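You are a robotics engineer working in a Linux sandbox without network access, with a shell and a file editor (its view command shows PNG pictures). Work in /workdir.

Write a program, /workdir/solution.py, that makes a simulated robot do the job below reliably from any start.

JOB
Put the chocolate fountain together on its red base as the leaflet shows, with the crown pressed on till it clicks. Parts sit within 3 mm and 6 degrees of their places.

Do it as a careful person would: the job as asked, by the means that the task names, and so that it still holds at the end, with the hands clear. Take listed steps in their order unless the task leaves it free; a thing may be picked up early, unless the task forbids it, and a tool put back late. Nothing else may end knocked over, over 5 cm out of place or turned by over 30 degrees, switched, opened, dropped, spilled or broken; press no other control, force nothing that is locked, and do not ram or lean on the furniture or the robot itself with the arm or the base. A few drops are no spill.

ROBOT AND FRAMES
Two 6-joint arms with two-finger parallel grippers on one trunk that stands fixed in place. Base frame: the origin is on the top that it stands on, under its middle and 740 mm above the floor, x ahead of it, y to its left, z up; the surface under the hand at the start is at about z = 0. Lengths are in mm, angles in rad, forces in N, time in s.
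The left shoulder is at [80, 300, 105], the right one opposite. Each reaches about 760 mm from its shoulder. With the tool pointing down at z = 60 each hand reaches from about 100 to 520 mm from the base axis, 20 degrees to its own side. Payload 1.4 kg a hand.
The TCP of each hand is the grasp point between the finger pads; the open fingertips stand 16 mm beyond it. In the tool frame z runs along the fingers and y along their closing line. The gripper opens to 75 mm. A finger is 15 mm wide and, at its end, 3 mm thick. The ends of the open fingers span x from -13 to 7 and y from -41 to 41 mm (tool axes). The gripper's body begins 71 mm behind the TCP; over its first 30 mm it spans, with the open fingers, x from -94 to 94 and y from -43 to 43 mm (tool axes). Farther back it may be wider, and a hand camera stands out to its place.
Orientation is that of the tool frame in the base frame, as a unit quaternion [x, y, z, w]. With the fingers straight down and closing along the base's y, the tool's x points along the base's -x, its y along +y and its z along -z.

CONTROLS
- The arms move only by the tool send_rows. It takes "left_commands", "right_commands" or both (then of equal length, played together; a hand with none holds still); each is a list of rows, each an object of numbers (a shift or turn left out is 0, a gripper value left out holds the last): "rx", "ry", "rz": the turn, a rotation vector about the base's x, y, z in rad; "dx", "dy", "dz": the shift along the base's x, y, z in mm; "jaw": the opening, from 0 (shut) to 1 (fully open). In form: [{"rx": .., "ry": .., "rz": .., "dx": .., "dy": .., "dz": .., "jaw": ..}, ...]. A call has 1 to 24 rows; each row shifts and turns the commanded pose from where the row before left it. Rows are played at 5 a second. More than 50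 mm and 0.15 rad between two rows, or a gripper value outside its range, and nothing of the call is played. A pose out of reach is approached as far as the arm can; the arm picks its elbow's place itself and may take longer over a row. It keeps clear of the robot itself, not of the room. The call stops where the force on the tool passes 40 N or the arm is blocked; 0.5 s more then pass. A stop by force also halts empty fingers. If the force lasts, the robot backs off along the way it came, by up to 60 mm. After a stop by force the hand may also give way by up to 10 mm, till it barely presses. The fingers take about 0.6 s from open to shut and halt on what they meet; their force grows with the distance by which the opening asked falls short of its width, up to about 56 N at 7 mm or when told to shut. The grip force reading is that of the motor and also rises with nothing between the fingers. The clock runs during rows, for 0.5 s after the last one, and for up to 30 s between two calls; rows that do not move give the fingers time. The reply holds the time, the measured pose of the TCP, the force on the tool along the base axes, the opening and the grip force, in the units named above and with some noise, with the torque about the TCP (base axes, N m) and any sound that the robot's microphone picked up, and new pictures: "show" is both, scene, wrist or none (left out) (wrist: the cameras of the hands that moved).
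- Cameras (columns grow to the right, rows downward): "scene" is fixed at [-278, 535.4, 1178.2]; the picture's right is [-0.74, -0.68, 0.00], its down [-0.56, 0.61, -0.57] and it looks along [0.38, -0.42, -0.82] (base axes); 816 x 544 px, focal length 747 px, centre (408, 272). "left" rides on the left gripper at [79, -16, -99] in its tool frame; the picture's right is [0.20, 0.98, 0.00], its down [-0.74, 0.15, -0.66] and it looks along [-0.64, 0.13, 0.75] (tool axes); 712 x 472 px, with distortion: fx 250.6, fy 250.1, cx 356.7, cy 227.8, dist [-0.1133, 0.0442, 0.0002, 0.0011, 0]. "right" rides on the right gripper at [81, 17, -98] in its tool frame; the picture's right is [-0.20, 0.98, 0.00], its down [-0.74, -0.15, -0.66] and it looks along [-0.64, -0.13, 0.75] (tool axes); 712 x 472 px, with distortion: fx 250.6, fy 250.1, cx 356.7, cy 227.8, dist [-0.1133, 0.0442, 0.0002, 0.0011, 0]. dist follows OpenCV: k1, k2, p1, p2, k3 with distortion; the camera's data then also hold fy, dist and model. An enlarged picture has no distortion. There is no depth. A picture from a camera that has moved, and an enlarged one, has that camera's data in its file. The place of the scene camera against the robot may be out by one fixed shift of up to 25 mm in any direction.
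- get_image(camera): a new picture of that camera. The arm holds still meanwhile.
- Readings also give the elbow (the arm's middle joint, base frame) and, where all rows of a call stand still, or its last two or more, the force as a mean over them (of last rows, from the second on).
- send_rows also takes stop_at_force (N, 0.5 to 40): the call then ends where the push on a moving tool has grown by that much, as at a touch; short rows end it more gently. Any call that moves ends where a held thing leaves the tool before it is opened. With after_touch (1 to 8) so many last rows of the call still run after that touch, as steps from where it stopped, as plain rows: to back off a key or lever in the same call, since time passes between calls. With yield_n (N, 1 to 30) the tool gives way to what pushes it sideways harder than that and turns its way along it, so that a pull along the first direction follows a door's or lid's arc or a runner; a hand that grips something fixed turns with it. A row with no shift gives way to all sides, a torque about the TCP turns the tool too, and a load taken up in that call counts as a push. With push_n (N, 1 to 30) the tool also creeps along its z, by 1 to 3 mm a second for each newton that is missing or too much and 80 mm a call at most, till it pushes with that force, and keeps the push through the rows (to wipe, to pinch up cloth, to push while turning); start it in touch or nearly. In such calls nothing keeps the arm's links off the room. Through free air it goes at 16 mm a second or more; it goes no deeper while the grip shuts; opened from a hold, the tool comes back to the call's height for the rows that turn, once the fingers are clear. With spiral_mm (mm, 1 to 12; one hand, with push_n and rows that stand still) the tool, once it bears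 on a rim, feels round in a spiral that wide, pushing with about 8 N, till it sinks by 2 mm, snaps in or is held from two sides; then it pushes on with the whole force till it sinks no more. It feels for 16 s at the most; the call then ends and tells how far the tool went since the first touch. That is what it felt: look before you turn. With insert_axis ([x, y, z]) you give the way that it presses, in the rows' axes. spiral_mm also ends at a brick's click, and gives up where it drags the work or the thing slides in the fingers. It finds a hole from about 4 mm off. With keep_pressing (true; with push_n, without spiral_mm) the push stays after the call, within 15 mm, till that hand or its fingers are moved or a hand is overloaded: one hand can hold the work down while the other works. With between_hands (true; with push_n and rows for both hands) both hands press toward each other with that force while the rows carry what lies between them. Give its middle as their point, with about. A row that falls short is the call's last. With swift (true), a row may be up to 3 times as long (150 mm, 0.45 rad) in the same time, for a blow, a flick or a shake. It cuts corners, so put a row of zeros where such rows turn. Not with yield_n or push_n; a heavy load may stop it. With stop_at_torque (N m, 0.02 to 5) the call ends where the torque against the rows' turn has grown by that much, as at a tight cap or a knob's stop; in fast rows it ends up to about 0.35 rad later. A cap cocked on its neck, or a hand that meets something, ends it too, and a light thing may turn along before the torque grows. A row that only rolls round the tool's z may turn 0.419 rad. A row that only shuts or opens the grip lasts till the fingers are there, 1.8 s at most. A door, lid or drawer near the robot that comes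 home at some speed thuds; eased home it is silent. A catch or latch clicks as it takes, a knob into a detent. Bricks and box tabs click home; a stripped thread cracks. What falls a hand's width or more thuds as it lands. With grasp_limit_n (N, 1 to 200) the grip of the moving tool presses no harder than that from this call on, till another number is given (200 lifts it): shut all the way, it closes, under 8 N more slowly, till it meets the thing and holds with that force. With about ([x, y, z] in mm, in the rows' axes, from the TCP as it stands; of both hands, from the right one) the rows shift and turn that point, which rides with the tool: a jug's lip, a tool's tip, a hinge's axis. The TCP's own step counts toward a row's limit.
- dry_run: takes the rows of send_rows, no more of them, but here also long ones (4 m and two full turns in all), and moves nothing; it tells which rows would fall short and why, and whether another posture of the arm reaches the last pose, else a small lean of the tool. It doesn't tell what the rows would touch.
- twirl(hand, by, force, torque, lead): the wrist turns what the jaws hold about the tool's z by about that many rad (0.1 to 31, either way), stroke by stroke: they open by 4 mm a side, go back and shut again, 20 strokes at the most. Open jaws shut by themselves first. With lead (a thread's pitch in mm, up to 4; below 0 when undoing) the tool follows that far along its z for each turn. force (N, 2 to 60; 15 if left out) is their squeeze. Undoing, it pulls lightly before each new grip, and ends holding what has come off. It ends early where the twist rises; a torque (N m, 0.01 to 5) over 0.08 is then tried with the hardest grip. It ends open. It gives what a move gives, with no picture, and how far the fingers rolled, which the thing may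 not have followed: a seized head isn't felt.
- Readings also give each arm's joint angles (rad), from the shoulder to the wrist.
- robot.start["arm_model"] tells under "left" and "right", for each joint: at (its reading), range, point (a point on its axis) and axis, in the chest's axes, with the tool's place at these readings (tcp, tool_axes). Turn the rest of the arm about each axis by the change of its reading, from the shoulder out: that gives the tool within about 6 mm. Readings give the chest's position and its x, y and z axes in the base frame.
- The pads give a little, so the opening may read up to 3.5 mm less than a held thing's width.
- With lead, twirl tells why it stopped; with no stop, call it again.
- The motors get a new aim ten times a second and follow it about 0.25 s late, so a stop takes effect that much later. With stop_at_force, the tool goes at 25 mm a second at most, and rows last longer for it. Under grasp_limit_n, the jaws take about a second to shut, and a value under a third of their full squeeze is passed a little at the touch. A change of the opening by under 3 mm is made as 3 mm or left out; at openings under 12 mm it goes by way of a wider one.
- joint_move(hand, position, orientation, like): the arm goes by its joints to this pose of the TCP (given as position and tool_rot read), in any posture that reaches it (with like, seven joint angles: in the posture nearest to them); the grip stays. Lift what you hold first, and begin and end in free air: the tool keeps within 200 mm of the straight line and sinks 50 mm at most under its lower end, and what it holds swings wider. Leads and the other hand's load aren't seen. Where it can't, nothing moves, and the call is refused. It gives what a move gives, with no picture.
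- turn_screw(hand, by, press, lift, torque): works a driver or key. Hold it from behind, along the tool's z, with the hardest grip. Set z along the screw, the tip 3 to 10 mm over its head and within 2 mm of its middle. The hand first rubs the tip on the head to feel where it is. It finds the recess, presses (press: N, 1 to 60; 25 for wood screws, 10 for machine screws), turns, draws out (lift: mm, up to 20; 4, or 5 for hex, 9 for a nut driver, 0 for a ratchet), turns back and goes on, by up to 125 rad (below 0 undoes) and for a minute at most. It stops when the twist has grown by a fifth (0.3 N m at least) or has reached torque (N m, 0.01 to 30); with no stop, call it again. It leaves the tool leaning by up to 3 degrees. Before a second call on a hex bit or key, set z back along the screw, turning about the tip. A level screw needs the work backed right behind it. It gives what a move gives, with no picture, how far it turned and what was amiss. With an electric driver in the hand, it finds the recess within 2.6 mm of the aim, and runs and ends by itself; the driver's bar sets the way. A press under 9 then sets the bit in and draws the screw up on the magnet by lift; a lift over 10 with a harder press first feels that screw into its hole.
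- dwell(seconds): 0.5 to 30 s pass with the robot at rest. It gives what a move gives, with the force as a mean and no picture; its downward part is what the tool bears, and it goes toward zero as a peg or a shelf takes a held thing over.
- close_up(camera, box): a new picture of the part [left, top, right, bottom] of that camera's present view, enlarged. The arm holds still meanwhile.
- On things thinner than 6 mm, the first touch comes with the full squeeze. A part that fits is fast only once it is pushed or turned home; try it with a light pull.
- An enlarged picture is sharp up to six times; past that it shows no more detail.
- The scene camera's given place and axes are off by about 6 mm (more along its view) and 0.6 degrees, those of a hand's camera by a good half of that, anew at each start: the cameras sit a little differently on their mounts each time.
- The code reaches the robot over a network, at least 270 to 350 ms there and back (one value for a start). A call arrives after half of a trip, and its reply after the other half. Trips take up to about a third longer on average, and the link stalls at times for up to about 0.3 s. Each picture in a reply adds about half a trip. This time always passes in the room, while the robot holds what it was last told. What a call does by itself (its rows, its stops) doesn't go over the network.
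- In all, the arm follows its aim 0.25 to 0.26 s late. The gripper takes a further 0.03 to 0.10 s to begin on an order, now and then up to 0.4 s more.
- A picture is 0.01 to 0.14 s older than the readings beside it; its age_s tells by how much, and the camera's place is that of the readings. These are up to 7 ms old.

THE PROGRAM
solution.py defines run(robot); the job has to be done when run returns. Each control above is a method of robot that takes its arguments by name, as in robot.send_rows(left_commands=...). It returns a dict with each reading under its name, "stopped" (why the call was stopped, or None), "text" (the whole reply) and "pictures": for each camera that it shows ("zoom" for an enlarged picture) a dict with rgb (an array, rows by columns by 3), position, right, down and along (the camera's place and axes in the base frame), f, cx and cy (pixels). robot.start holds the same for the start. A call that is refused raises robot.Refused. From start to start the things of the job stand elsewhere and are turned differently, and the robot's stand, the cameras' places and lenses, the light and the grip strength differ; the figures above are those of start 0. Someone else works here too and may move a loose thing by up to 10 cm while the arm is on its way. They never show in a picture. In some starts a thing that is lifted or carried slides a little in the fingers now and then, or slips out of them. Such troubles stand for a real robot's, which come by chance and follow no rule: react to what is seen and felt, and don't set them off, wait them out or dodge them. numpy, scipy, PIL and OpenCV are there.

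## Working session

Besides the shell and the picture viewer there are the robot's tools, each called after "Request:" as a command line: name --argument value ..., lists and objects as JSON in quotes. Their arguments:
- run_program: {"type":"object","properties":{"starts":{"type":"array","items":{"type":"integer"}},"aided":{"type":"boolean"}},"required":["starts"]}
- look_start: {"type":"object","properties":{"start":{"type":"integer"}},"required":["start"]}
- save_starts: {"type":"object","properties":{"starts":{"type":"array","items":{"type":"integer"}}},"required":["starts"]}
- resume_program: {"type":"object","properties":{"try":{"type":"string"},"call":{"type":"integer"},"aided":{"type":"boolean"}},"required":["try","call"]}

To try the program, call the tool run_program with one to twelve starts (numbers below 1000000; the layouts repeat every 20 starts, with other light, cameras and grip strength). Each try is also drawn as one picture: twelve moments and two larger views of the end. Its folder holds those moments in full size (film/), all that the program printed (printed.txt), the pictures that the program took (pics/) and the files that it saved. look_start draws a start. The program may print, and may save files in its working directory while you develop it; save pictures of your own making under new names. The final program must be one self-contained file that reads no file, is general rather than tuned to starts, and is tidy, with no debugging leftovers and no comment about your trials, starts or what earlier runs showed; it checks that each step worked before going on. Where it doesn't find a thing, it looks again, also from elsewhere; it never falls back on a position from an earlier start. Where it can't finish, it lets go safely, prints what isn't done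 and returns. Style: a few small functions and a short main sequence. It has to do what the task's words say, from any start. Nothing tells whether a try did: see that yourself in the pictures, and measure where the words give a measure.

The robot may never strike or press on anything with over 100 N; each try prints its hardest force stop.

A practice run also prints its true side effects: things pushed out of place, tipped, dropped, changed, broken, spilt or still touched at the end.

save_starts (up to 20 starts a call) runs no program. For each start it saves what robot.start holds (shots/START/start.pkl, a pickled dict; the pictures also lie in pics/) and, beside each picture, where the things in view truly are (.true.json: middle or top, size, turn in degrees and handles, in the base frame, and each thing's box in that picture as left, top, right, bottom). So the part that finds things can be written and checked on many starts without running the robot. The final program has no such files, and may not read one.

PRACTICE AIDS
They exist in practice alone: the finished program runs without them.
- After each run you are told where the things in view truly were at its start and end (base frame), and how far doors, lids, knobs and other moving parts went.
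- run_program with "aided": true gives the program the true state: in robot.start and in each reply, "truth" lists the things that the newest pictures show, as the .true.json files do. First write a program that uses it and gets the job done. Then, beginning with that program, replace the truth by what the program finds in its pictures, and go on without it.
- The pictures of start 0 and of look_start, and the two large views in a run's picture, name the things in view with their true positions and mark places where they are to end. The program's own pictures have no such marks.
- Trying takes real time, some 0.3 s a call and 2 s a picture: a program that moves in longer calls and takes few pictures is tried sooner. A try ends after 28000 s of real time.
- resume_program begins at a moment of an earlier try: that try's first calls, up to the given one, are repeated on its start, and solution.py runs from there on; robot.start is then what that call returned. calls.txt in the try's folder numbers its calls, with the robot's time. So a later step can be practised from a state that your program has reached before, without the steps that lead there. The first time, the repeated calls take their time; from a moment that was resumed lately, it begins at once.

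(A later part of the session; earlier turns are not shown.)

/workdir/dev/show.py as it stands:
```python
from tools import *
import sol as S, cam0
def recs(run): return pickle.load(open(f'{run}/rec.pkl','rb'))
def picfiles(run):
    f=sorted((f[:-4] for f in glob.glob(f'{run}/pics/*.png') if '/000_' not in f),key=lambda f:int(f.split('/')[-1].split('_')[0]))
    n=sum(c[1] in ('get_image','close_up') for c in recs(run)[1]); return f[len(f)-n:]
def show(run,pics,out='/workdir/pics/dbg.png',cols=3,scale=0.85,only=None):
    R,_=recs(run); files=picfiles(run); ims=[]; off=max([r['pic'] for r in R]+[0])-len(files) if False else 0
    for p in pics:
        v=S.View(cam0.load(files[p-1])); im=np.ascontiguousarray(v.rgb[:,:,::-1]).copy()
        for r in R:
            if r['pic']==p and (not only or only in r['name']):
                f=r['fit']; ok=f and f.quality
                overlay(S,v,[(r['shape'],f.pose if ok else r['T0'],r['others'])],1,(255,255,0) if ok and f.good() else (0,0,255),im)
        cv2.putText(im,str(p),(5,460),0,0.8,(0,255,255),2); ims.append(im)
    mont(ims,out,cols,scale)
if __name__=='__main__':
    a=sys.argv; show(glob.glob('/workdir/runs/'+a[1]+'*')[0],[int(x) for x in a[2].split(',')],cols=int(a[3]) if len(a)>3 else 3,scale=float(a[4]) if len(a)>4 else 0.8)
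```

```bash
cd /workdir/dev; python3 t_mark.py 031 | sed -n '1,12p;27,30p'; for r in ../runs/031_start*; do grep -h "PRESS\|  centre" $r/log.txt | tail -2 | cut -c1-120; done; python3 t_press.py 031_start910 | cut -c1-170
```

```text
031_start900 basin 1.0 auger 0.0 tower 1.4 large 1.4 sleeve1 1.4 middle 2.2 sleeve 1.0 small 1.4 crown 1.4
031_start901 basin 1.4 auger 0.0 tower 1.4 large 1.0 sleeve1 1.4 middle 1.9 sleeve 1.4 small 1.4 crown 1.4
031_start902 basin 1.0 auger 0.0 tower 1.0 large 2.0 sleeve1 2.3 middle 1.0 sleeve 1.4 small 1.4 crown 1.0
031_start903 basin 0.9 auger 0.0 tower 1.4 large 1.4 sleeve1 0.9 middle 1.4 sleeve 0.9 small 1.4 crown 1.4
031_start904 basin 1.0 auger 0.0 tower 1.0 large 1.0 sleeve1 1.4 middle 0.0 sleeve 1.0 small 1.0 crown 1.0
031_start908 basin 0.0 auger 1.0 tower 1.4 large 1.4 sleeve1 1.0 middle 2.0 sleeve 1.4 small 1.4 crown 1.4
031_start909 basin 0.9 auger 0.9 tower 0.9 large 1.4 sleeve1 2.0 middle 1.4 sleeve 0.9 small 2.2 crown 0.9
031_start910 basin 1.0 auger 0.0 tower 2.2 large 1.4 sleeve1 2.8 middle 1.0 sleeve 2.0 small 1.4 crown 2.2
031_start911 basin 0.0 auger 0.9 tower 0.0 large 0.9 sleeve1 0.9 middle 1.4 sleeve 0.0 small 0.9 crown 0.0
031_start912 basin 1.0 auger 0.0 tower 1.0 large 2.0 sleeve1 1.0 middle 1.4 sleeve 1.0 small 1.4 crown 1.0
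031_start914 basin 1.0 auger 1.0 tower 1.0 large 1.0 sleeve1 0.0 middle 1.0 sleeve 1.0 small 1.0 crown 1.0
031_start917 basin 0.0 auger 0.0 tower 0.9 large 1.4 sleeve1 1.4 middle 1.4 sleeve 1.4 small 1.4 crown 0.9
crown         tower  | threaded +0.6±0.9,-0.2±0.6 | near +0.6±0.9,-0.2±0.6 | sunk +0.6±0.9,-0.2±0.6 | pressed +0.5±1.0,+0.1±0.6 | centred +0.8±1.0,+0.0±0.5 | left +0.6±0.9,-0.3±0.6
[755]   PRESS None h 175.1 off [ 0.2 -0.2] tilt [-0.4  0.2] lag [-2.6 -1.3 -2.6] F [3.4 0.  4.4]
[755]   centre h 175.1 off [ 0.2 -0.2] tilt [-0.4  0.2] lag [-2.6 -1.3 -2.6] F [3.4 0.  4.4]
[798]   PRESS None h 175.4 off [ 0.1 -0.1] tilt [0.2 0. ] lag [-1.5 -1.  -1.6] F [-3.7 -0.4 -4.7]
[798]   centre h 175.4 off [ 0.1 -0.1] tilt [0.2 0. ] lag [-1.5 -1.  -1.6] F [-3.7 -0.4 -4.7]
[780]   PRESS None h 175.1 off [0.9 1.1] tilt [-0.6  0. ] lag [-2.9  3.1  1.4] F [-2.9 -1.8  7.1]
[784]   centre h 175.6 off [1.8 0.4] tilt [-0.4 -0.2] lag [4.1 2.7 1.8] F [2.2 0.6 1.7]
[757]   PRESS None h 175.5 off [ 0.  -1.5] tilt [-0.5  0.1] lag [-1.  -0.2  0.2] F [-0.2  0.8  0.7]
[758]   centre h 175.4 off [ 0.2 -0.1] tilt [-0.4  0.1] lag [-1.1  0.1  0.1] F [-3.5 -0.1 -3.1]
[741]   PRESS None h 175.0 off [-0.2  0.6] tilt [-0.1  0.3] lag [-3.2  0.  -2.5] F [2.2 0.  3.6]
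[741]   centre h 175.0 off [-0.2  0.6] tilt [-0.1  0.3] lag [-3.2  0.  -2.5] F [2.2 0.  3.6]
[743]   PRESS None h 175.4 off [0.3 0.7] tilt [-0.2  0.1] lag [-0.2  1.8 -0.4] F [-0.9 -1.4 -0.3]
[744]   centre h 175.2 off [ 0.5 -0.3] tilt [-0.2  0. ] lag [ 0.2  1.3 -0.5] F [-0.5  0.6  1.7]
[726]   PRESS None h 175.3 off [-0.8  0.2] tilt [0.  0.1] lag [-2.6  0.7 -3.5] F [-0.1  0.8 -1.1]
[727]   centre h 175.5 off [0.  0.5] tilt [0.  0.1] lag [-2.4  1.1 -3.4] F [-4.8  0.5 -5.7]
[758]   PRESS None h 174.8 off [-0.  -1.4] tilt [-0.3  0. ] lag [-2.3 -1.2 -2.9] F [-4.8  0.4 -6. ]
[760]   centre h 174.6 off [-0.1  0.5] tilt [-0.1  0.1] lag [-2.5 -0.7 -3.1] F [-3.  -0.  -3.1]
[799]   PRESS None h 175.0 off [-1.2  1. ] tilt [-0.5  0.1] lag [-4.5  3.1 -1.1] F [ 2.7 -0.1  4.9]
[801]   centre h 174.8 off [-0.2 -0.5] tilt [-0.3  0. ] lag [-4.8  3.  -1.3] F [-4.2 -0.1 -3.4]
[772]   PRESS None h 175.2 off [-0.5 -0.3] tilt [-0.4  0.2] lag [-2.6 -1.5 -3.2] F [-1.5  1.1 -2.7]
[772]   centre h 175.2 off [-0.5 -0.3] tilt [-0.4  0.2] lag [-2.6 -1.5 -3.2] F [-1.5  1.1 -2.7]
[753]   PRESS None h 175.1 off [-0.7 -1.5] tilt [-0.4  0.2] lag [-3.7 -1.  -1.4] F [0.9 0.  3.8]
[754]   centre h 175.0 off [-0.4 -0.3] tilt [-0.4  0.3] lag [-3.8 -0.9 -1.5] F [-2.5  0.4 -1.1]
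[782]   PRESS None h 175.4 off [1.  0.5] tilt [0.  0.1] lag [ 0.4  1.1 -2.5] F [-1.7  0.1 -0.8]
[786]   centre h 175.4 off [0.1 0.3] tilt [-0.1  0.1] lag [ 2.1  1.3 -2.5] F [0.7 0.3 2.7]
031_start910
752 sunk     cmd [-0.  -0.  -2.3] read [0. 0. 0.] F [2. 1. 1.] crown [ -2.  -1. 213.] tower [-2. -1.] 
753          cmd [-6.3  0.4 -8.4] read [-0.6 -0.8 -2.4] F [-3.  1. -4.] crown [ -3.  -1. 211.] tower [-2. -1.] 
754          cmd [-6.8  1.  -8.4] read [-0.1  0.6 -3.4] F [-4. -1.  2.] crown [ -1.  -0. 211.] tower [-2. -1.] 
755          cmd [-8.1  0.1 -8.4] read [-0.3  0.2 -4.5] F [-1.  0. 10.] crown [ -1.  -0. 211.] tower [-2. -1.] 
756          cmd [-8.8  0.4 -8.5] read [-1.5  0.1 -6.2] F [-0. -1. 14.] crown [ -1.  -0. 211.] tower [-2. -1.] 
757          cmd [-9.   0.5 -8.5] read [-1.9  1.1 -9.3] F [-0. -2. 16.] crown [ -1.  -0. 210.] tower [-1. -0.] snap
758 pressed  cmd [39.  -2.4 38.2] read [ 0.1 -1.3 -3.3] F [-5.  0. -6.] crown [ -1.  -0. 210.] tower [-1. -0.] 
759          cmd [0.1 1.1 0. ] read [-0.1 -0.3 -3.3] F [ 1. -0.  1.] crown [ -1.  -0. 210.] tower [-1. -0.] 
760 centred  cmd [0.2 0.4 0. ] read [ 0.2  0.7 -3.5] F [-3. -0. -3.] crown [ -1.  -0. 210.] tower [-1. -0.] 
761          cmd [0. 0. 0.] read [ 1.3  0.3 -4.5] F [ 4. -1.  4.] crown [ -2.  -1. 210.] tower [-2. -1.] 
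762          cmd [-51.4  -0.9  10.1] read [-46.3  -0.2   9.9] F [4. 0. 2.] crown [ -2.  -1. 210.] tower [-2. -1.] 
```

```bash
cd /workdir/dev; cat p1_geom.py p2_view.py
```

```text
"""Put the chocolate fountain together on its red base, in the leaflet's order.

Every part is round, so it is found and followed by fitting its outline in the hand cameras' pictures.
One Kalman filter holds the parts' poses together with the arms' and cameras' errors.
Lengths are in mm, angles in rad, poses are 4 x 4 matrices, twists are (shift, turn).
"""
from collections import namedtuple
from contextlib import suppress
from itertools import product

import cv2
import numpy as np
from scipy.spatial import ConvexHull
from scipy.spatial.distance import cdist
from scipy.spatial.transform import Rotation

DEG = np.pi / 180
UP = np.array([0.0, 0.0, 1.0])
TRAY_FLOOR = 5.0
FAR_SIDE = 455.0  # to spare the leaflet, the hands go beyond this only to fetch a part
WORK_AREA = np.array([[120.0, -600.0], [500.0, 740.0]])  # where parts are sought: all that the hands can reach


class Trouble(Exception):
    """A step did not work."""


class Slipped(Trouble):
    """The held part has left the fingers."""


# ---------------------------------------------------------------- geometry

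def unit(v):
    return v / np.maximum(np.linalg.norm(v, axis=-1, keepdims=True), 1e-9)


def frame(R=np.eye(3), p=(0, 0, 0)):
    R, p = np.asarray(R), np.asarray(p)
    T = np.zeros(np.broadcast_shapes(R.shape[:-2], p.shape[:-1]) + (4, 4))
    T[..., :3, :3], T[..., :3, 3], T[..., 3, 3] = R, p, 1
    return T


def inv(T):
    return np.linalg.inv(T)


def spun(T, D):
    return D @ np.swapaxes(T[..., :3, :3], -1, -2)


def moved(T, P):
    return spun(T, P) + T[..., None, :3, 3]


def turn(w):
    return Rotation.from_rotvec(w).as_matrix()


def nudged(T, twist):
    return frame(turn(twist[..., 3:]) @ T[..., :3, :3], T[..., :3, 3] + twist[..., :3])


def twist_between(A, B):
    R = B[..., :3, :3] @ np.swapaxes(A[..., :3, :3], -1, -2)
    return np.concatenate([B[..., :3, 3] - A[..., :3, 3], Rotation.from_matrix(R).as_rotvec()], -1)


def raised(T, height):
    return T @ frame(p=height * UP)


def upright(T, height):
    """The pose T stood up straight at that height, with its turn about the vertical kept."""
    return frame(turn(np.arctan2(T[1, 0], T[0, 0]) * UP), [T[0, 3], T[1, 3], height])


def hold(yaw, dip):
    """Tool axes with the closing line level: the fingers point along yaw and dip below the horizon."""
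    z = np.stack([np.cos(yaw) * np.cos(dip), np.sin(yaw) * np.cos(dip), -np.sin(dip) + 0 * yaw], -1)
    y = np.stack([-np.sin(yaw), np.cos(yaw), 0 * yaw], -1) + 0 * z
    return np.stack([np.cross(y, z), y, z], -1)


def line(A, B, count=12):
    return nudged(A, np.linspace(0, 1, count + 1)[1:, None] * twist_between(A, B))


def from_segment(P, a, b):
    """Distances of points from the stretch between a and b."""
    a, d = a[..., None, :], (b - a)[..., None, :]
    share = np.clip(((P - a) * d).sum(-1) / (d * d).sum(-1), 0, 1)
    return np.linalg.norm(P - a - share[..., None] * d, axis=-1)


def lever(offset, R=np.eye(3)):
    """Matrix that carries a twist given in axes R to the point that lies offset from its pivot."""
    return np.block([[R, np.cross(R.T, offset).T], [np.zeros((3, 3)), R]])


def spread(xy, z, tilt, yaw=0.0):
    return np.array([xy, xy, z, tilt * DEG, tilt * DEG, yaw * DEG])


# ---------------------------------------------------------------- shapes

class Lathe:
    """A solid of revolution. Profile rows are (radius, height, how clearly that corner shows).

    tint is the share of it that shows its own colour. A match is believed from the score sure if it comes
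    from a search, and from the score faint if it is where the shape was expected.
    drums are the upright cylinders, as (radius, height), that together enclose it."""
    turns, loose_yaw, faint = [0.0], 0.1, 0.3

    def __init__(self, colour, profile, tint=0.6, sure=0.42):
        self.colour, self.tint, self.sure = colour, tint, sure
        self.r, self.z, self.crease = np.array(profile, float).T
        self.dr, self.dz = np.diff(self.r), np.diff(self.z)
        self.normal = unit(np.column_stack([self.dz, -self.dr]))
        self.radius, self.height = self.r.max(), self.z.max()
        self.middle = UP * self.height / 2
        self.drums = [(r, z) for r, z in zip(self.r, self.z)
                      if not ((self.r >= r) & (self.z >= z) & (self.r + self.z > r + z)).any()]

    def outline(self, eye, step):
        """Points, directions and weights of the lines that an eye at that place would see."""
        far, bearing = np.hypot(*eye[:2]), np.arctan2(eye[1], eye[0])
        lines = [self.ring(i, far, eye[2], step) for i in range(1, len(self.r) - 1)]
        lines += [self.flank(i, far, eye[2], step, side) for i in range(len(self.dr)) for side in (-1, 1)]
        P, D, W = map(np.concatenate, zip(*lines))
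        R = turn(bearing * UP).T
        return P @ R, D @ R, W

    def ring(self, i, far, high, step):
        r, z, (before, after) = self.r[i], self.z[i], self.normal[i - 1:i + 1]
        count = int(np.clip(2 * np.pi * r / step, 10, 160))
        a = (np.arange(count) + 0.5) * 2 * np.pi / count
        faces = [n[0] * (far * np.cos(a) - r) + n[1] * (high - z) > 0 for n in (before, after)]
        convex = before[0] * after[1] > before[1] * after[0]
        W = np.where(faces[0] != faces[1], 1.0 * convex, self.crease[i] * faces[0])
        W = W * min(1, 2 * np.pi * r / step / count)
        c, s, W = np.cos(a[W > 0]), np.sin(a[W > 0]), W[W > 0]
        return np.column_stack([r * c, r * s, z + 0 * c]), np.column_stack([-s, c, 0 * c]), W

    def flank(self, i, far, high, step, side):
        out, up = self.normal[i]
        c = (self.r[i] - up * (high - self.z[i]) / max(out, 1e-6)) / far
        count = round(np.hypot(self.dr[i], self.dz[i]) / step) if out > 0.05 and abs(c) < 1 else 0
        t = (np.arange(count)[:, None] + 0.5) / max(count, 1)
        radial = np.array([c, side * np.sqrt(max(1 - c * c, 0)), 0])
        along = radial * self.dr[i] + UP * self.dz[i]
        return radial * self.r[i] + UP * self.z[i] + t * along, unit(along) + 0 * t, np.ones(count)

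    def hides(self, eye, P):
        """Which points lie behind this solid."""
        d, r0, z0, dr, dz = P - eye, self.r[:-1], self.z[:-1], self.dr, self.dz
        m, s = r0 * dz + dr * (eye[2] - z0), dr * d[:, 2:]
        A = (d[:, :2] ** 2).sum(1)[:, None] * dz * dz - s * s + 1e-12
        B = (d[:, :2] @ eye[:2])[:, None] * dz * dz - m * s
        square = B * B - A * (eye[:2] @ eye[:2] * dz * dz - m * m)
        t = (np.multiply.outer([-1, 1], np.sqrt(np.maximum(square, 0))) - B) / A
        x, y, z = (eye[k] + t * d[:, k:k + 1] for k in range(3))
        u = np.where(dz == 0, np.hypot(x, y) - r0, z - z0) / np.where(dz == 0, dr, dz)
        before = (t > 0) & (t < 1 - 1.5 / np.linalg.norm(d, axis=1)[:, None])
        return (((square > 0) | (dz == 0)) & before & (u >= 0) & (u <= 1)).any((0, 2))

    def distance(self, P):
        r, z = np.hypot(P[..., :1], P[..., 1:2]) - self.r[:-1], P[..., 2:] - self.z[:-1]
        u = np.clip((r * self.dr + z * self.dz) / (self.dr ** 2 + self.dz ** 2), 0, 1)
        return np.hypot(r - u * self.dr, z - u * self.dz).min(-1)

    def skin(self):
        """Points spread over the outer surface."""
        heights = np.linspace(0, self.height, int(self.height / 15) + 2)
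        top = self.z.argmax() + 1
        radii = [max(12, self.r[np.abs(self.z - z) < 9].max(initial=0), np.interp(z, self.z[1:top], self.r[1:top]))
                 for z in heights]
        return np.array([[r * np.cos(a), r * np.sin(a), z] for r, z in zip(radii, heights)
                         for a in np.linspace(0, 2 * np.pi, int(r / 5) + 4, endpoint=False)])


class Screw(Lathe):
    """A lathe shape with one right-handed flight round it."""
    FLIGHT, PITCH, THICK, FROM, TO = 11.45, 18.35, 1.3, 25.2, 154.5
    turns, loose_yaw, faint = np.arange(4) * np.pi / 2, 25.0, 0.2

    def __init__(self, colour, profile):
        super().__init__(colour, profile, sure=0.36)
        self.drums = [(self.FLIGHT, self.height)]

    def outline(self, eye, step):
        count = int((self.TO - self.FROM) / self.PITCH * 2 * np.pi * self.FLIGHT / step / 1.3)
        z = np.linspace(self.FROM, self.TO, count)
        a, rise = 2 * np.pi * (z - self.FROM) / self.PITCH, self.PITCH / (2 * np.pi * self.FLIGHT)
        out = np.column_stack([np.cos(a), np.sin(a), 0 * a])
        along = np.column_stack([-np.sin(a), np.cos(a), rise + 0 * a])
        P = self.FLIGHT * out + z[:, None] * UP
        P[:, 2] -= self.THICK / 2 * np.sign(((eye - P) * out).sum(1) * ((eye - P) * np.cross(out, along)).sum(1))
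        broadside = np.linalg.norm(np.cross(unit(eye - P), unit(along)), axis=1)
        core = super().outline(eye, step)
        weight = core[2] * np.where((core[0][:, 2] > self.FROM) & (core[0][:, 2] < self.TO), 0.3, 1)
        return np.vstack([core[0], P]), np.vstack([core[1], unit(along)]), np.r_[weight, 0.7 * broadside ** 2]


class Hull:
    """A convex solid, grown by a margin."""

    def __init__(self, points, margin):
        self.planes = ConvexHull(points).equations - [0, 0, 0, margin]

    def hides(self, eye, P):
        pace = (P - eye) @ self.planes[:, :3].T
        t = -(self.planes @ np.append(eye, 1)) / np.where(np.abs(pace) < 1e-9, 1e-9, pace)
        return np.where(pace < 0, t, 0).max(1) < np.where(pace > 0, t, 1).min(1).clip(None, 1)


class Fingers:
    """The two fingers at an opening, in the tool frame. Their outline tells where the hand camera sits."""
    EDGE = np.array([[6.6, 23.1, -48.4], [6.7, 7.4, -10.9], [6.4, 2.6, 16], [6.4, 0, 16], [-4.7, 0, 16],
                     [-18.2, 0.1, 1], [-37.2, 1.5, -20], [-51.9, 2.5, -36]])
    SOLID = np.array([[7, 0, 16], [-5, 0, 16], [7, 3, 16], [7, 0, -66], [7, 24, -66], [7, 24, -48],
                      [-88, 0, -66], [-88, 24, -66]])
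    colour, tint, middle = "dark", 0.0, np.zeros(3)

    def __init__(self, opening):
        self.sides = [(np.array([1, s, 1]), np.array([0, s * opening / 2, 0])) for s in (-1, 1)]

    def outline(self, eye, step):
        P, D = [], []
        for mirror, shift in self.sides:
            corners = self.EDGE * mirror + shift
            for a, b in zip(corners, corners[1:]):
                count = max(2, round(np.linalg.norm(b - a) / step))
                P += [a + (b - a) * (k + 0.5) / count for k in range(count)]
                D += [unit(b - a)] * count
        return np.array(P), np.array(D), np.ones(len(P))

    def hides(self, eye, P):
        return np.zeros(len(P), bool)

    def solids(self, margin):
        body = [[x, y, z] for x in (10, -94) for y in (-62, 62) for z in (-61, -200)]
        return [Hull(body, margin)] + [Hull(self.SOLID * m + s, margin) for m, s in self.sides]


def tier(radius):
    return Lathe("pale", [(18, 18, 0), (radius - 1.5, 0, 0), (radius, 0, 1), (radius - 2, 6, 0),
                          (0.61 * radius + 8.25, 17, 0), (20.5, 24, 0.5), (20.5, 34, 1), (16.5, 34, 1),
                          (16.5, 18, 1), (18, 18, 0)])


BASE = Lathe("red", [(0, 0, 0), (65.2, 0, 0), (73, 8, 0), (75, 12.6, 0), (73.6, 30.6, 0), (72, 52, 0), (64.3, 65.8, 0),
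                     (62.6, 67.4, 0), (56, 68, 0), (56, 70, 1), (12, 70, 0.3), (12, 88, 0.3), (10, 90, 0.3),
                     (4, 90, 0.3), (4, 106, 0.3), (2, 108, 0.3), (0, 108, 0)], tint=0.1, sure=0.37)
BASIN = Lathe("pale", [(12.3, 0, 0), (52.5, 0, 0), (61.3, 4.3, 0), (79.2, 34.1, 0), (84, 36, 1), (84, 38, 1),
                       (77.5, 38, 1), (59, 7, 0), (51, 4, 0), (16.7, 4, 0.3), (16.7, 18, 0.5), (15.2, 19.6, 0.5),
                       (12.3, 19.6, 1), (12.3, 0, 0)], sure=0.34)
AUGER = Screw("pale", [(4.5, 0, 0), (10.6, 0, 1), (10.6, 21, 1), (4.5, 21, 0), (4.5, 164.5, 0.5), (0, 164.5, 0)])
TOWER = Lathe("pale", [(17, 0, 0), (21.6, 0, 1), (21.6, 64.3, 0.5), (20.5, 65.3, 0.5), (16, 65.3, 0.5),
                       (16, 188, 0.5), (14.5, 190, 0.5), (12.7, 190, 1), (12.7, 66, 0)])
SLEEVE = Lathe("red", [(16.4, 0, 0), (19.9, 0, 0), (20.6, 0.7, 0.3), (20.6, 30, 1), (16.4, 30, 1), (16.4, 0, 0)],
               tint=0.9)
CROWN = Lathe("pale", [(16.5, 0, 0), (20.5, 0, 1), (20.5, 17, 0), (27, 26, 0.3), (27, 30, 1), (24.9, 30, 1),
                       (18, 19.5, 0.5), (12, 19.5, 1), (12, 17, 0.5), (16.5, 17, 0), (16.5, 0, 0)])
TIERS = LARGE, MIDDLE, SMALL = tier(58), tier(48), tier(39)


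# ---------------------------------------------------------------- pictures

def colour_cast(rgb):
    """A camera's gains of red, green and blue, from the whitest part of a picture that isn't burnt out."""
    colours = cv2.blur(rgb, (5, 5)).reshape(-1, 3) + 4.0
    colours = colours[colours.max(1) < 250]
    whitest = colours[colours.min(1) >= np.quantile(colours.min(1), 0.88)]
    return np.median(whitest / whitest[:, 1:2], 0)


class View:
    """One picture, with the camera's lens and what is measured in it."""

    def __init__(self, picture, cast=1.0):
        self.rgb, self.cast = picture["rgb"], cast
        self.image = cv2.GaussianBlur(22 * np.sqrt(self.rgb.astype(np.float32) + 12), (0, 0), 0.8)
        self.focal = np.array([picture["f"], picture.get("fy", picture["f"])])
        self.centre = np.array([picture["cx"], picture["cy"]])
        self.distortion = picture.get("dist", np.zeros(5))
        self.size = np.array(self.rgb.shape[1::-1])
        axes = np.column_stack([picture["right"], picture["down"], picture["along"]])
        self.given = frame(Rotation.from_matrix(axes).as_matrix(), picture["position"])
        self.maps = {}

    def project(self, P):
        k1, k2, p1, p2, _ = self.distortion
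        depth = np.maximum(P[..., 2], 1.0)
        a, b = P[..., 0] / depth, P[..., 1] / depth
        r2 = np.minimum(a * a + b * b, 4)
        gain = 1 + r2 * (k1 + k2 * r2) + 2 * (p1 * b + p2 * a)
        return np.stack([a * gain + p2 * r2, b * gain + p1 * r2], -1) * self.focal + self.centre

    def trace(self, P, D):
        """Pixels of outline points given in the camera's frame, and the normals there."""
        uv = self.project(P)
        along = unit(self.project(P + 0.05 * D) - uv)
        return uv, along[..., ::-1] * [-1, 1]

    def inside(self, uv):
        return ((uv > 3) & (uv < self.size - 4)).all(-1)

    def box(self, P):
        """A box in the picture's proportions round points given in the camera's frame."""
        uv = np.clip(self.project(P), 0, self.size)
        low, high = uv.min(0) - 9, uv.max(0) + 9
        half = self.size / 2 * np.clip(((high - low) / self.size).max(), 1 / 5, 1)
        middle = np.clip((low + high) / 2, half, self.size - half)
        return [int(round(x)) for x in (*(middle - half), *(middle + half))]

    def pixels(self, uv):
        ij = np.clip(np.round(uv), 0, self.size - 1).astype(int)
        return ij[..., 1], ij[..., 0]

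    def sample(self, uv):
        return cv2.remap(self.image, uv.astype(np.float32), None, cv2.INTER_LINEAR, borderMode=cv2.BORDER_REPLICATE)

    def colour(self, name):
        if name not in self.maps:
            smooth = cv2.GaussianBlur(self.rgb.astype(np.float32), (0, 0), 1.2) + 4
            r, g, b = np.moveaxis(smooth / self.cast, 2, 0)
            self.maps["red"] = np.clip(2 * (r / (g + b) - 0.95), 0, 1)
            self.maps["pale"] = np.clip(2 - np.abs(np.log(r / g)) / 0.11, 0, 1) * np.clip(g / 30 - 1, 0, 1)
            self.maps["dark"] = np.clip(2 - g / 70, 0, 1)
        return self.maps[name]

    def edge_map(self, slack):
        """For 8 directions: how much of an edge lies within slack pixels, beyond what clutter would give."""
        if slack not in self.maps:
            gx, gy = (cv2.Sobel(self.image, -1, *d, scale=1 / 8) for d in ((1, 0), (0, 1)))
            xx, yy, xy = (gx * gx).sum(2), (gy * gy).sum(2), (gx * gy).sum(2)
            slope, angle = np.sqrt(xx + yy), np.arctan2(2 * xy, xx - yy)
            ridge = np.clip(2 * slope / (cv2.blur(slope, (7, 7)) + 1) - 1.6, 0, 1) * slope / (slope + 4)
            disc = cv2.getStructuringElement(cv2.MORPH_ELLIPSE, (2 * slack + 1,) * 2)
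            layers = []
            for k in range(8):
                layer = cv2.dilate(ridge * np.clip(2 * np.cos(angle - k * np.pi / 4) - 0.8, 0, 1), disc)
                layer = cv2.GaussianBlur(layer, (0, 0), 0.5 + slack / 2)
                layers.append(layer - 0.7 * cv2.blur(layer, (12 * slack + 19,) * 2))
            self.maps[slack] = np.stack(layers, -1)
        return self.maps[slack]

    def tint(self, shape, T, P, size=0.7):
        """Share of the shape's own colour along its outline drawn at another size, for one pose or many."""
        uv = self.project(moved(T, size * P[::3] + (1 - size) * shape.middle))
        return (self.colour(shape.colour)[self.pixels(uv)] * self.inside(uv)).mean(-1)

    def likeness(self, shape, T, outline, slack):
        """Rough score of an outline at many poses."""
        P, D, W = outline
        uv, n = self.trace(moved(T, P), spun(T, D))
        direction = np.round(np.arctan2(n[..., 1], n[..., 0]) * 8 / np.pi).astype(int) % 8
        edges = self.edge_map(slack)[(*self.pixels(uv), direction)] * self.inside(uv)
        return edges @ W / W.sum() + 0.3 * np.minimum(self.tint(shape, T, P), 0.6)

    def nearest_edges(self, uv, n, reach):
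        """Offset along n of the best colour step near each pixel, and how clear that step is."""
        s = 0.5 * np.arange(-int(2 * reach) - 3, int(2 * reach) + 4)
        across, along = uv[:, None] + s[:, None] * n[:, None], n[:, None, ::-1] * [1, -1]
        left, mid, right = (self.sample(across + k * along) for k in (-2, 0, 2))
        mean = (left + mid + right) / 3
        step = np.linalg.norm(mean[:, 2:] - mean[:, :-2], axis=2)
        askew = np.linalg.norm(right - left, axis=2)[:, 2:-2] / 4
        low, top, high, s = step[:, :-2], step[:, 1:-1], step[:, 2:], s[2:-2]
        clear = top ** 2 / (top ** 2 + 12 + 8 * askew ** 2) * ((top >= low) & (top > high))
        best = np.arange(len(uv)), (clear * top ** 0.25 * np.exp(-(s / reach) ** 2)).argmax(1)
        shift = 0.25 * (high - low)[best] / np.maximum((2 * top - low - high)[best], 1e-6)
        return s[best[1]] + shift.clip(-0.5, 0.5), clear[best]


def visible_outline(view, shape, T, others, spacing=5):
    """Outline of a shape at pose T in the camera's frame, without what is hidden; also the share that shows."""
    eye = inv(T)[:3, 3]
    P, D, W = shape.outline(eye, spacing * np.linalg.norm(eye - shape.middle) / view.focal[0])
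    shows = ~shape.hides(eye, P)
    whole, seen = W[shows].sum(), moved(T, P)
    shows &= view.inside(view.project(seen)) & (seen[:, 2] > 20)
    for solid, place in others:
        back = inv(place)
        shows[shows] = ~solid.hides(back[:3, 3], moved(back, seen[shows]))
    return (P[shows], D[shows], W[shows]), W[shows].sum() / max(whole, 1)


def thinned(outline, count):
    keep = np.unique(np.linspace(0, len(outline[0]) - 1, count).astype(int))
    return tuple(a[keep] for a in outline)


def pixel_rates(view, T, outline):
    """Pixels and normals of an outline, and how far it moves along them for each component of a twist."""
    P = moved(T, outline[0])
    uv, n = view.trace(P, spun(T, outline[1]))
    G = np.stack([((view.project(P + 0.05 * e) - uv) * n).sum(1) / 0.05 for e in np.eye(3)], 1)
    return uv, n, np.hstack([G, np.cross(P - T[:3, 3], G)])


def rough_guesses(view, shape, T, cov, outline):
    """A few likely twists of the pose T, from random trials drawn ever closer round the best ones."""
    outline = thinned(outline, 110)
    rates = pixel_rates(view, T, outline)[2]
    motion, prior = rates.T @ rates / len(rates), np.linalg.inv(cov)
    blur = 2 * np.sqrt(np.trace(motion @ cov))
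    guesses, random = np.zeros((1, 6)), np.random.default_rng(0)
    while blur > 0.8:
        count = 2500 if blur > 16 else 600
        root = np.linalg.cholesky(np.linalg.inv(0.7 * prior + motion / blur ** 2))
        trials = np.resize(guesses, (count, 6)) + random.normal(size=(count, 6)) @ root.T
        trials[:len(guesses)] = guesses
        score = view.likeness(shape, nudged(T, trials), outline, 4 if blur > 8 else 2 if blur > 2.5 else 1)
        score -= 0.002 * ((trials @ prior) * trials).sum(1)
        guesses, blur = trials[np.argsort(-score)[:12]], min(blur * 0.55, 15) if blur < 60 else blur * 0.4
    distinct = [guesses[0]]
    for guess in [*guesses[1:], np.zeros(6)]:
        if min(np.abs(rates @ (guess - other)).mean() for other in distinct) > 1.0:
            distinct.append(guess)
    return distinct[:3]


class Fit:
    """A shape's pose in the camera's frame, drawn onto the picture's edges from a first guess."""

    def __init__(self, view, shape, T, cov, others, twist):
        prior, self.quality, self.merit = np.linalg.inv(cov), 0.0, -1.0
        scale = view.focal[0] / np.linalg.norm(moved(T, shape.middle[None]))
        grain = np.hypot(0.6, 0.15 * scale)
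        for k, reach in enumerate(grain * np.array([6, 5, 4, 3, 3, 2.5, 2.5])):
            self.pose = nudged(T, twist)
            if k in (0, 3):
                outline, self.share = visible_outline(view, shape, self.pose, others, 4)
            if len(outline[0]) < 10:
                return
            uv, n, rates = pixel_rates(view, self.pose, outline)
            offset, clear = view.nearest_edges(uv, n, reach)
            weight = outline[2] * clear / (1 + (offset / (0.45 * reach)) ** 2) ** 2
            trust = weight * min(1, 50 / outline[2].sum()) / (0.8 * grain) ** 2
            self.information = rates.T @ (rates * trust[:, None])
            twist = twist + np.linalg.solve(self.information + prior, rates.T @ (trust * offset) - prior @ twist)
        self.pose, self.support = nudged(T, twist), weight.sum()
        self.tint = view.tint(shape, self.pose, outline[0])
        self.quality = self.support / outline[2].sum() + 0.1 * (shape.colour == "red" and self.tint > 0.85)
        self.surprise = twist @ prior @ twist
        self.merit = self.quality + 0.3 * min(self.tint, 0.4) - 0.004 * self.surprise
        self.likeness = self.quality + 0.5 * min(self.tint - shape.tint, 0)

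    def good(self, least=0.3):
        return self.quality > least and self.support > 8 and self.surprise < 40


def best_fit(view, shape, T, cov, others):
    """The best fit near pose T, or None if the shape is not in view there."""
    outline, _ = visible_outline(view, shape, T, others)
    if outline[2].sum() < 12:
        return None
    fits = [Fit(view, shape, T, cov, others, twist) for twist in rough_guesses(view, shape, T, cov, outline)]
    return max(fits, key=lambda fit: fit.merit)


def likely_places(view, camera, shape, height, count=4):
    """Poses in the work area at which the shape, upright at that height, best matches the picture."""
    eye, back = camera[:3, 3], inv(camera)
    poses, scores = [np.zeros((0, 4, 4))], [[]]
    for far in np.arange(max(70, shape.radius + 20), 520, 4.0):
        a = np.arange(-np.pi, np.pi, 3.5 / far)
        places = np.column_stack([eye[0] - far * np.cos(a), eye[1] - far * np.sin(a), height + 0 * a])
        middle = moved(back, places + shape.middle)
        ok = view.inside(view.project(middle)) & (middle[:, 2] > 40) & in_work_area(places)
        for yaw in shape.turns if ok.any() else []:
            local = np.array([far * np.cos(yaw), -far * np.sin(yaw), eye[2] - height])
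            P, D, W = shape.outline(local, 4 * np.linalg.norm(local) / view.focal[0])
            shows = ~shape.hides(local, P)
            poses.append(frame(turn((a[ok, None] + yaw) * UP), places[ok]))
            scores.append(view.likeness(shape, back @ poses[-1], thinned((P[shows], D[shows], W[shows]), 70), 2))
    poses, best = np.concatenate(poses)[np.argsort(-np.concatenate(scores))], []
    while len(poses) and len(best) < count:
        best.append(poses[0])
        poses = poses[np.linalg.norm(poses[:, :3, 3] - poses[0, :3, 3], axis=1) > 30]
    return best


def in_work_area(P):
    return ((P[..., :2] > WORK_AREA[0]) & (P[..., :2] < WORK_AREA[1])).all(-1)
```

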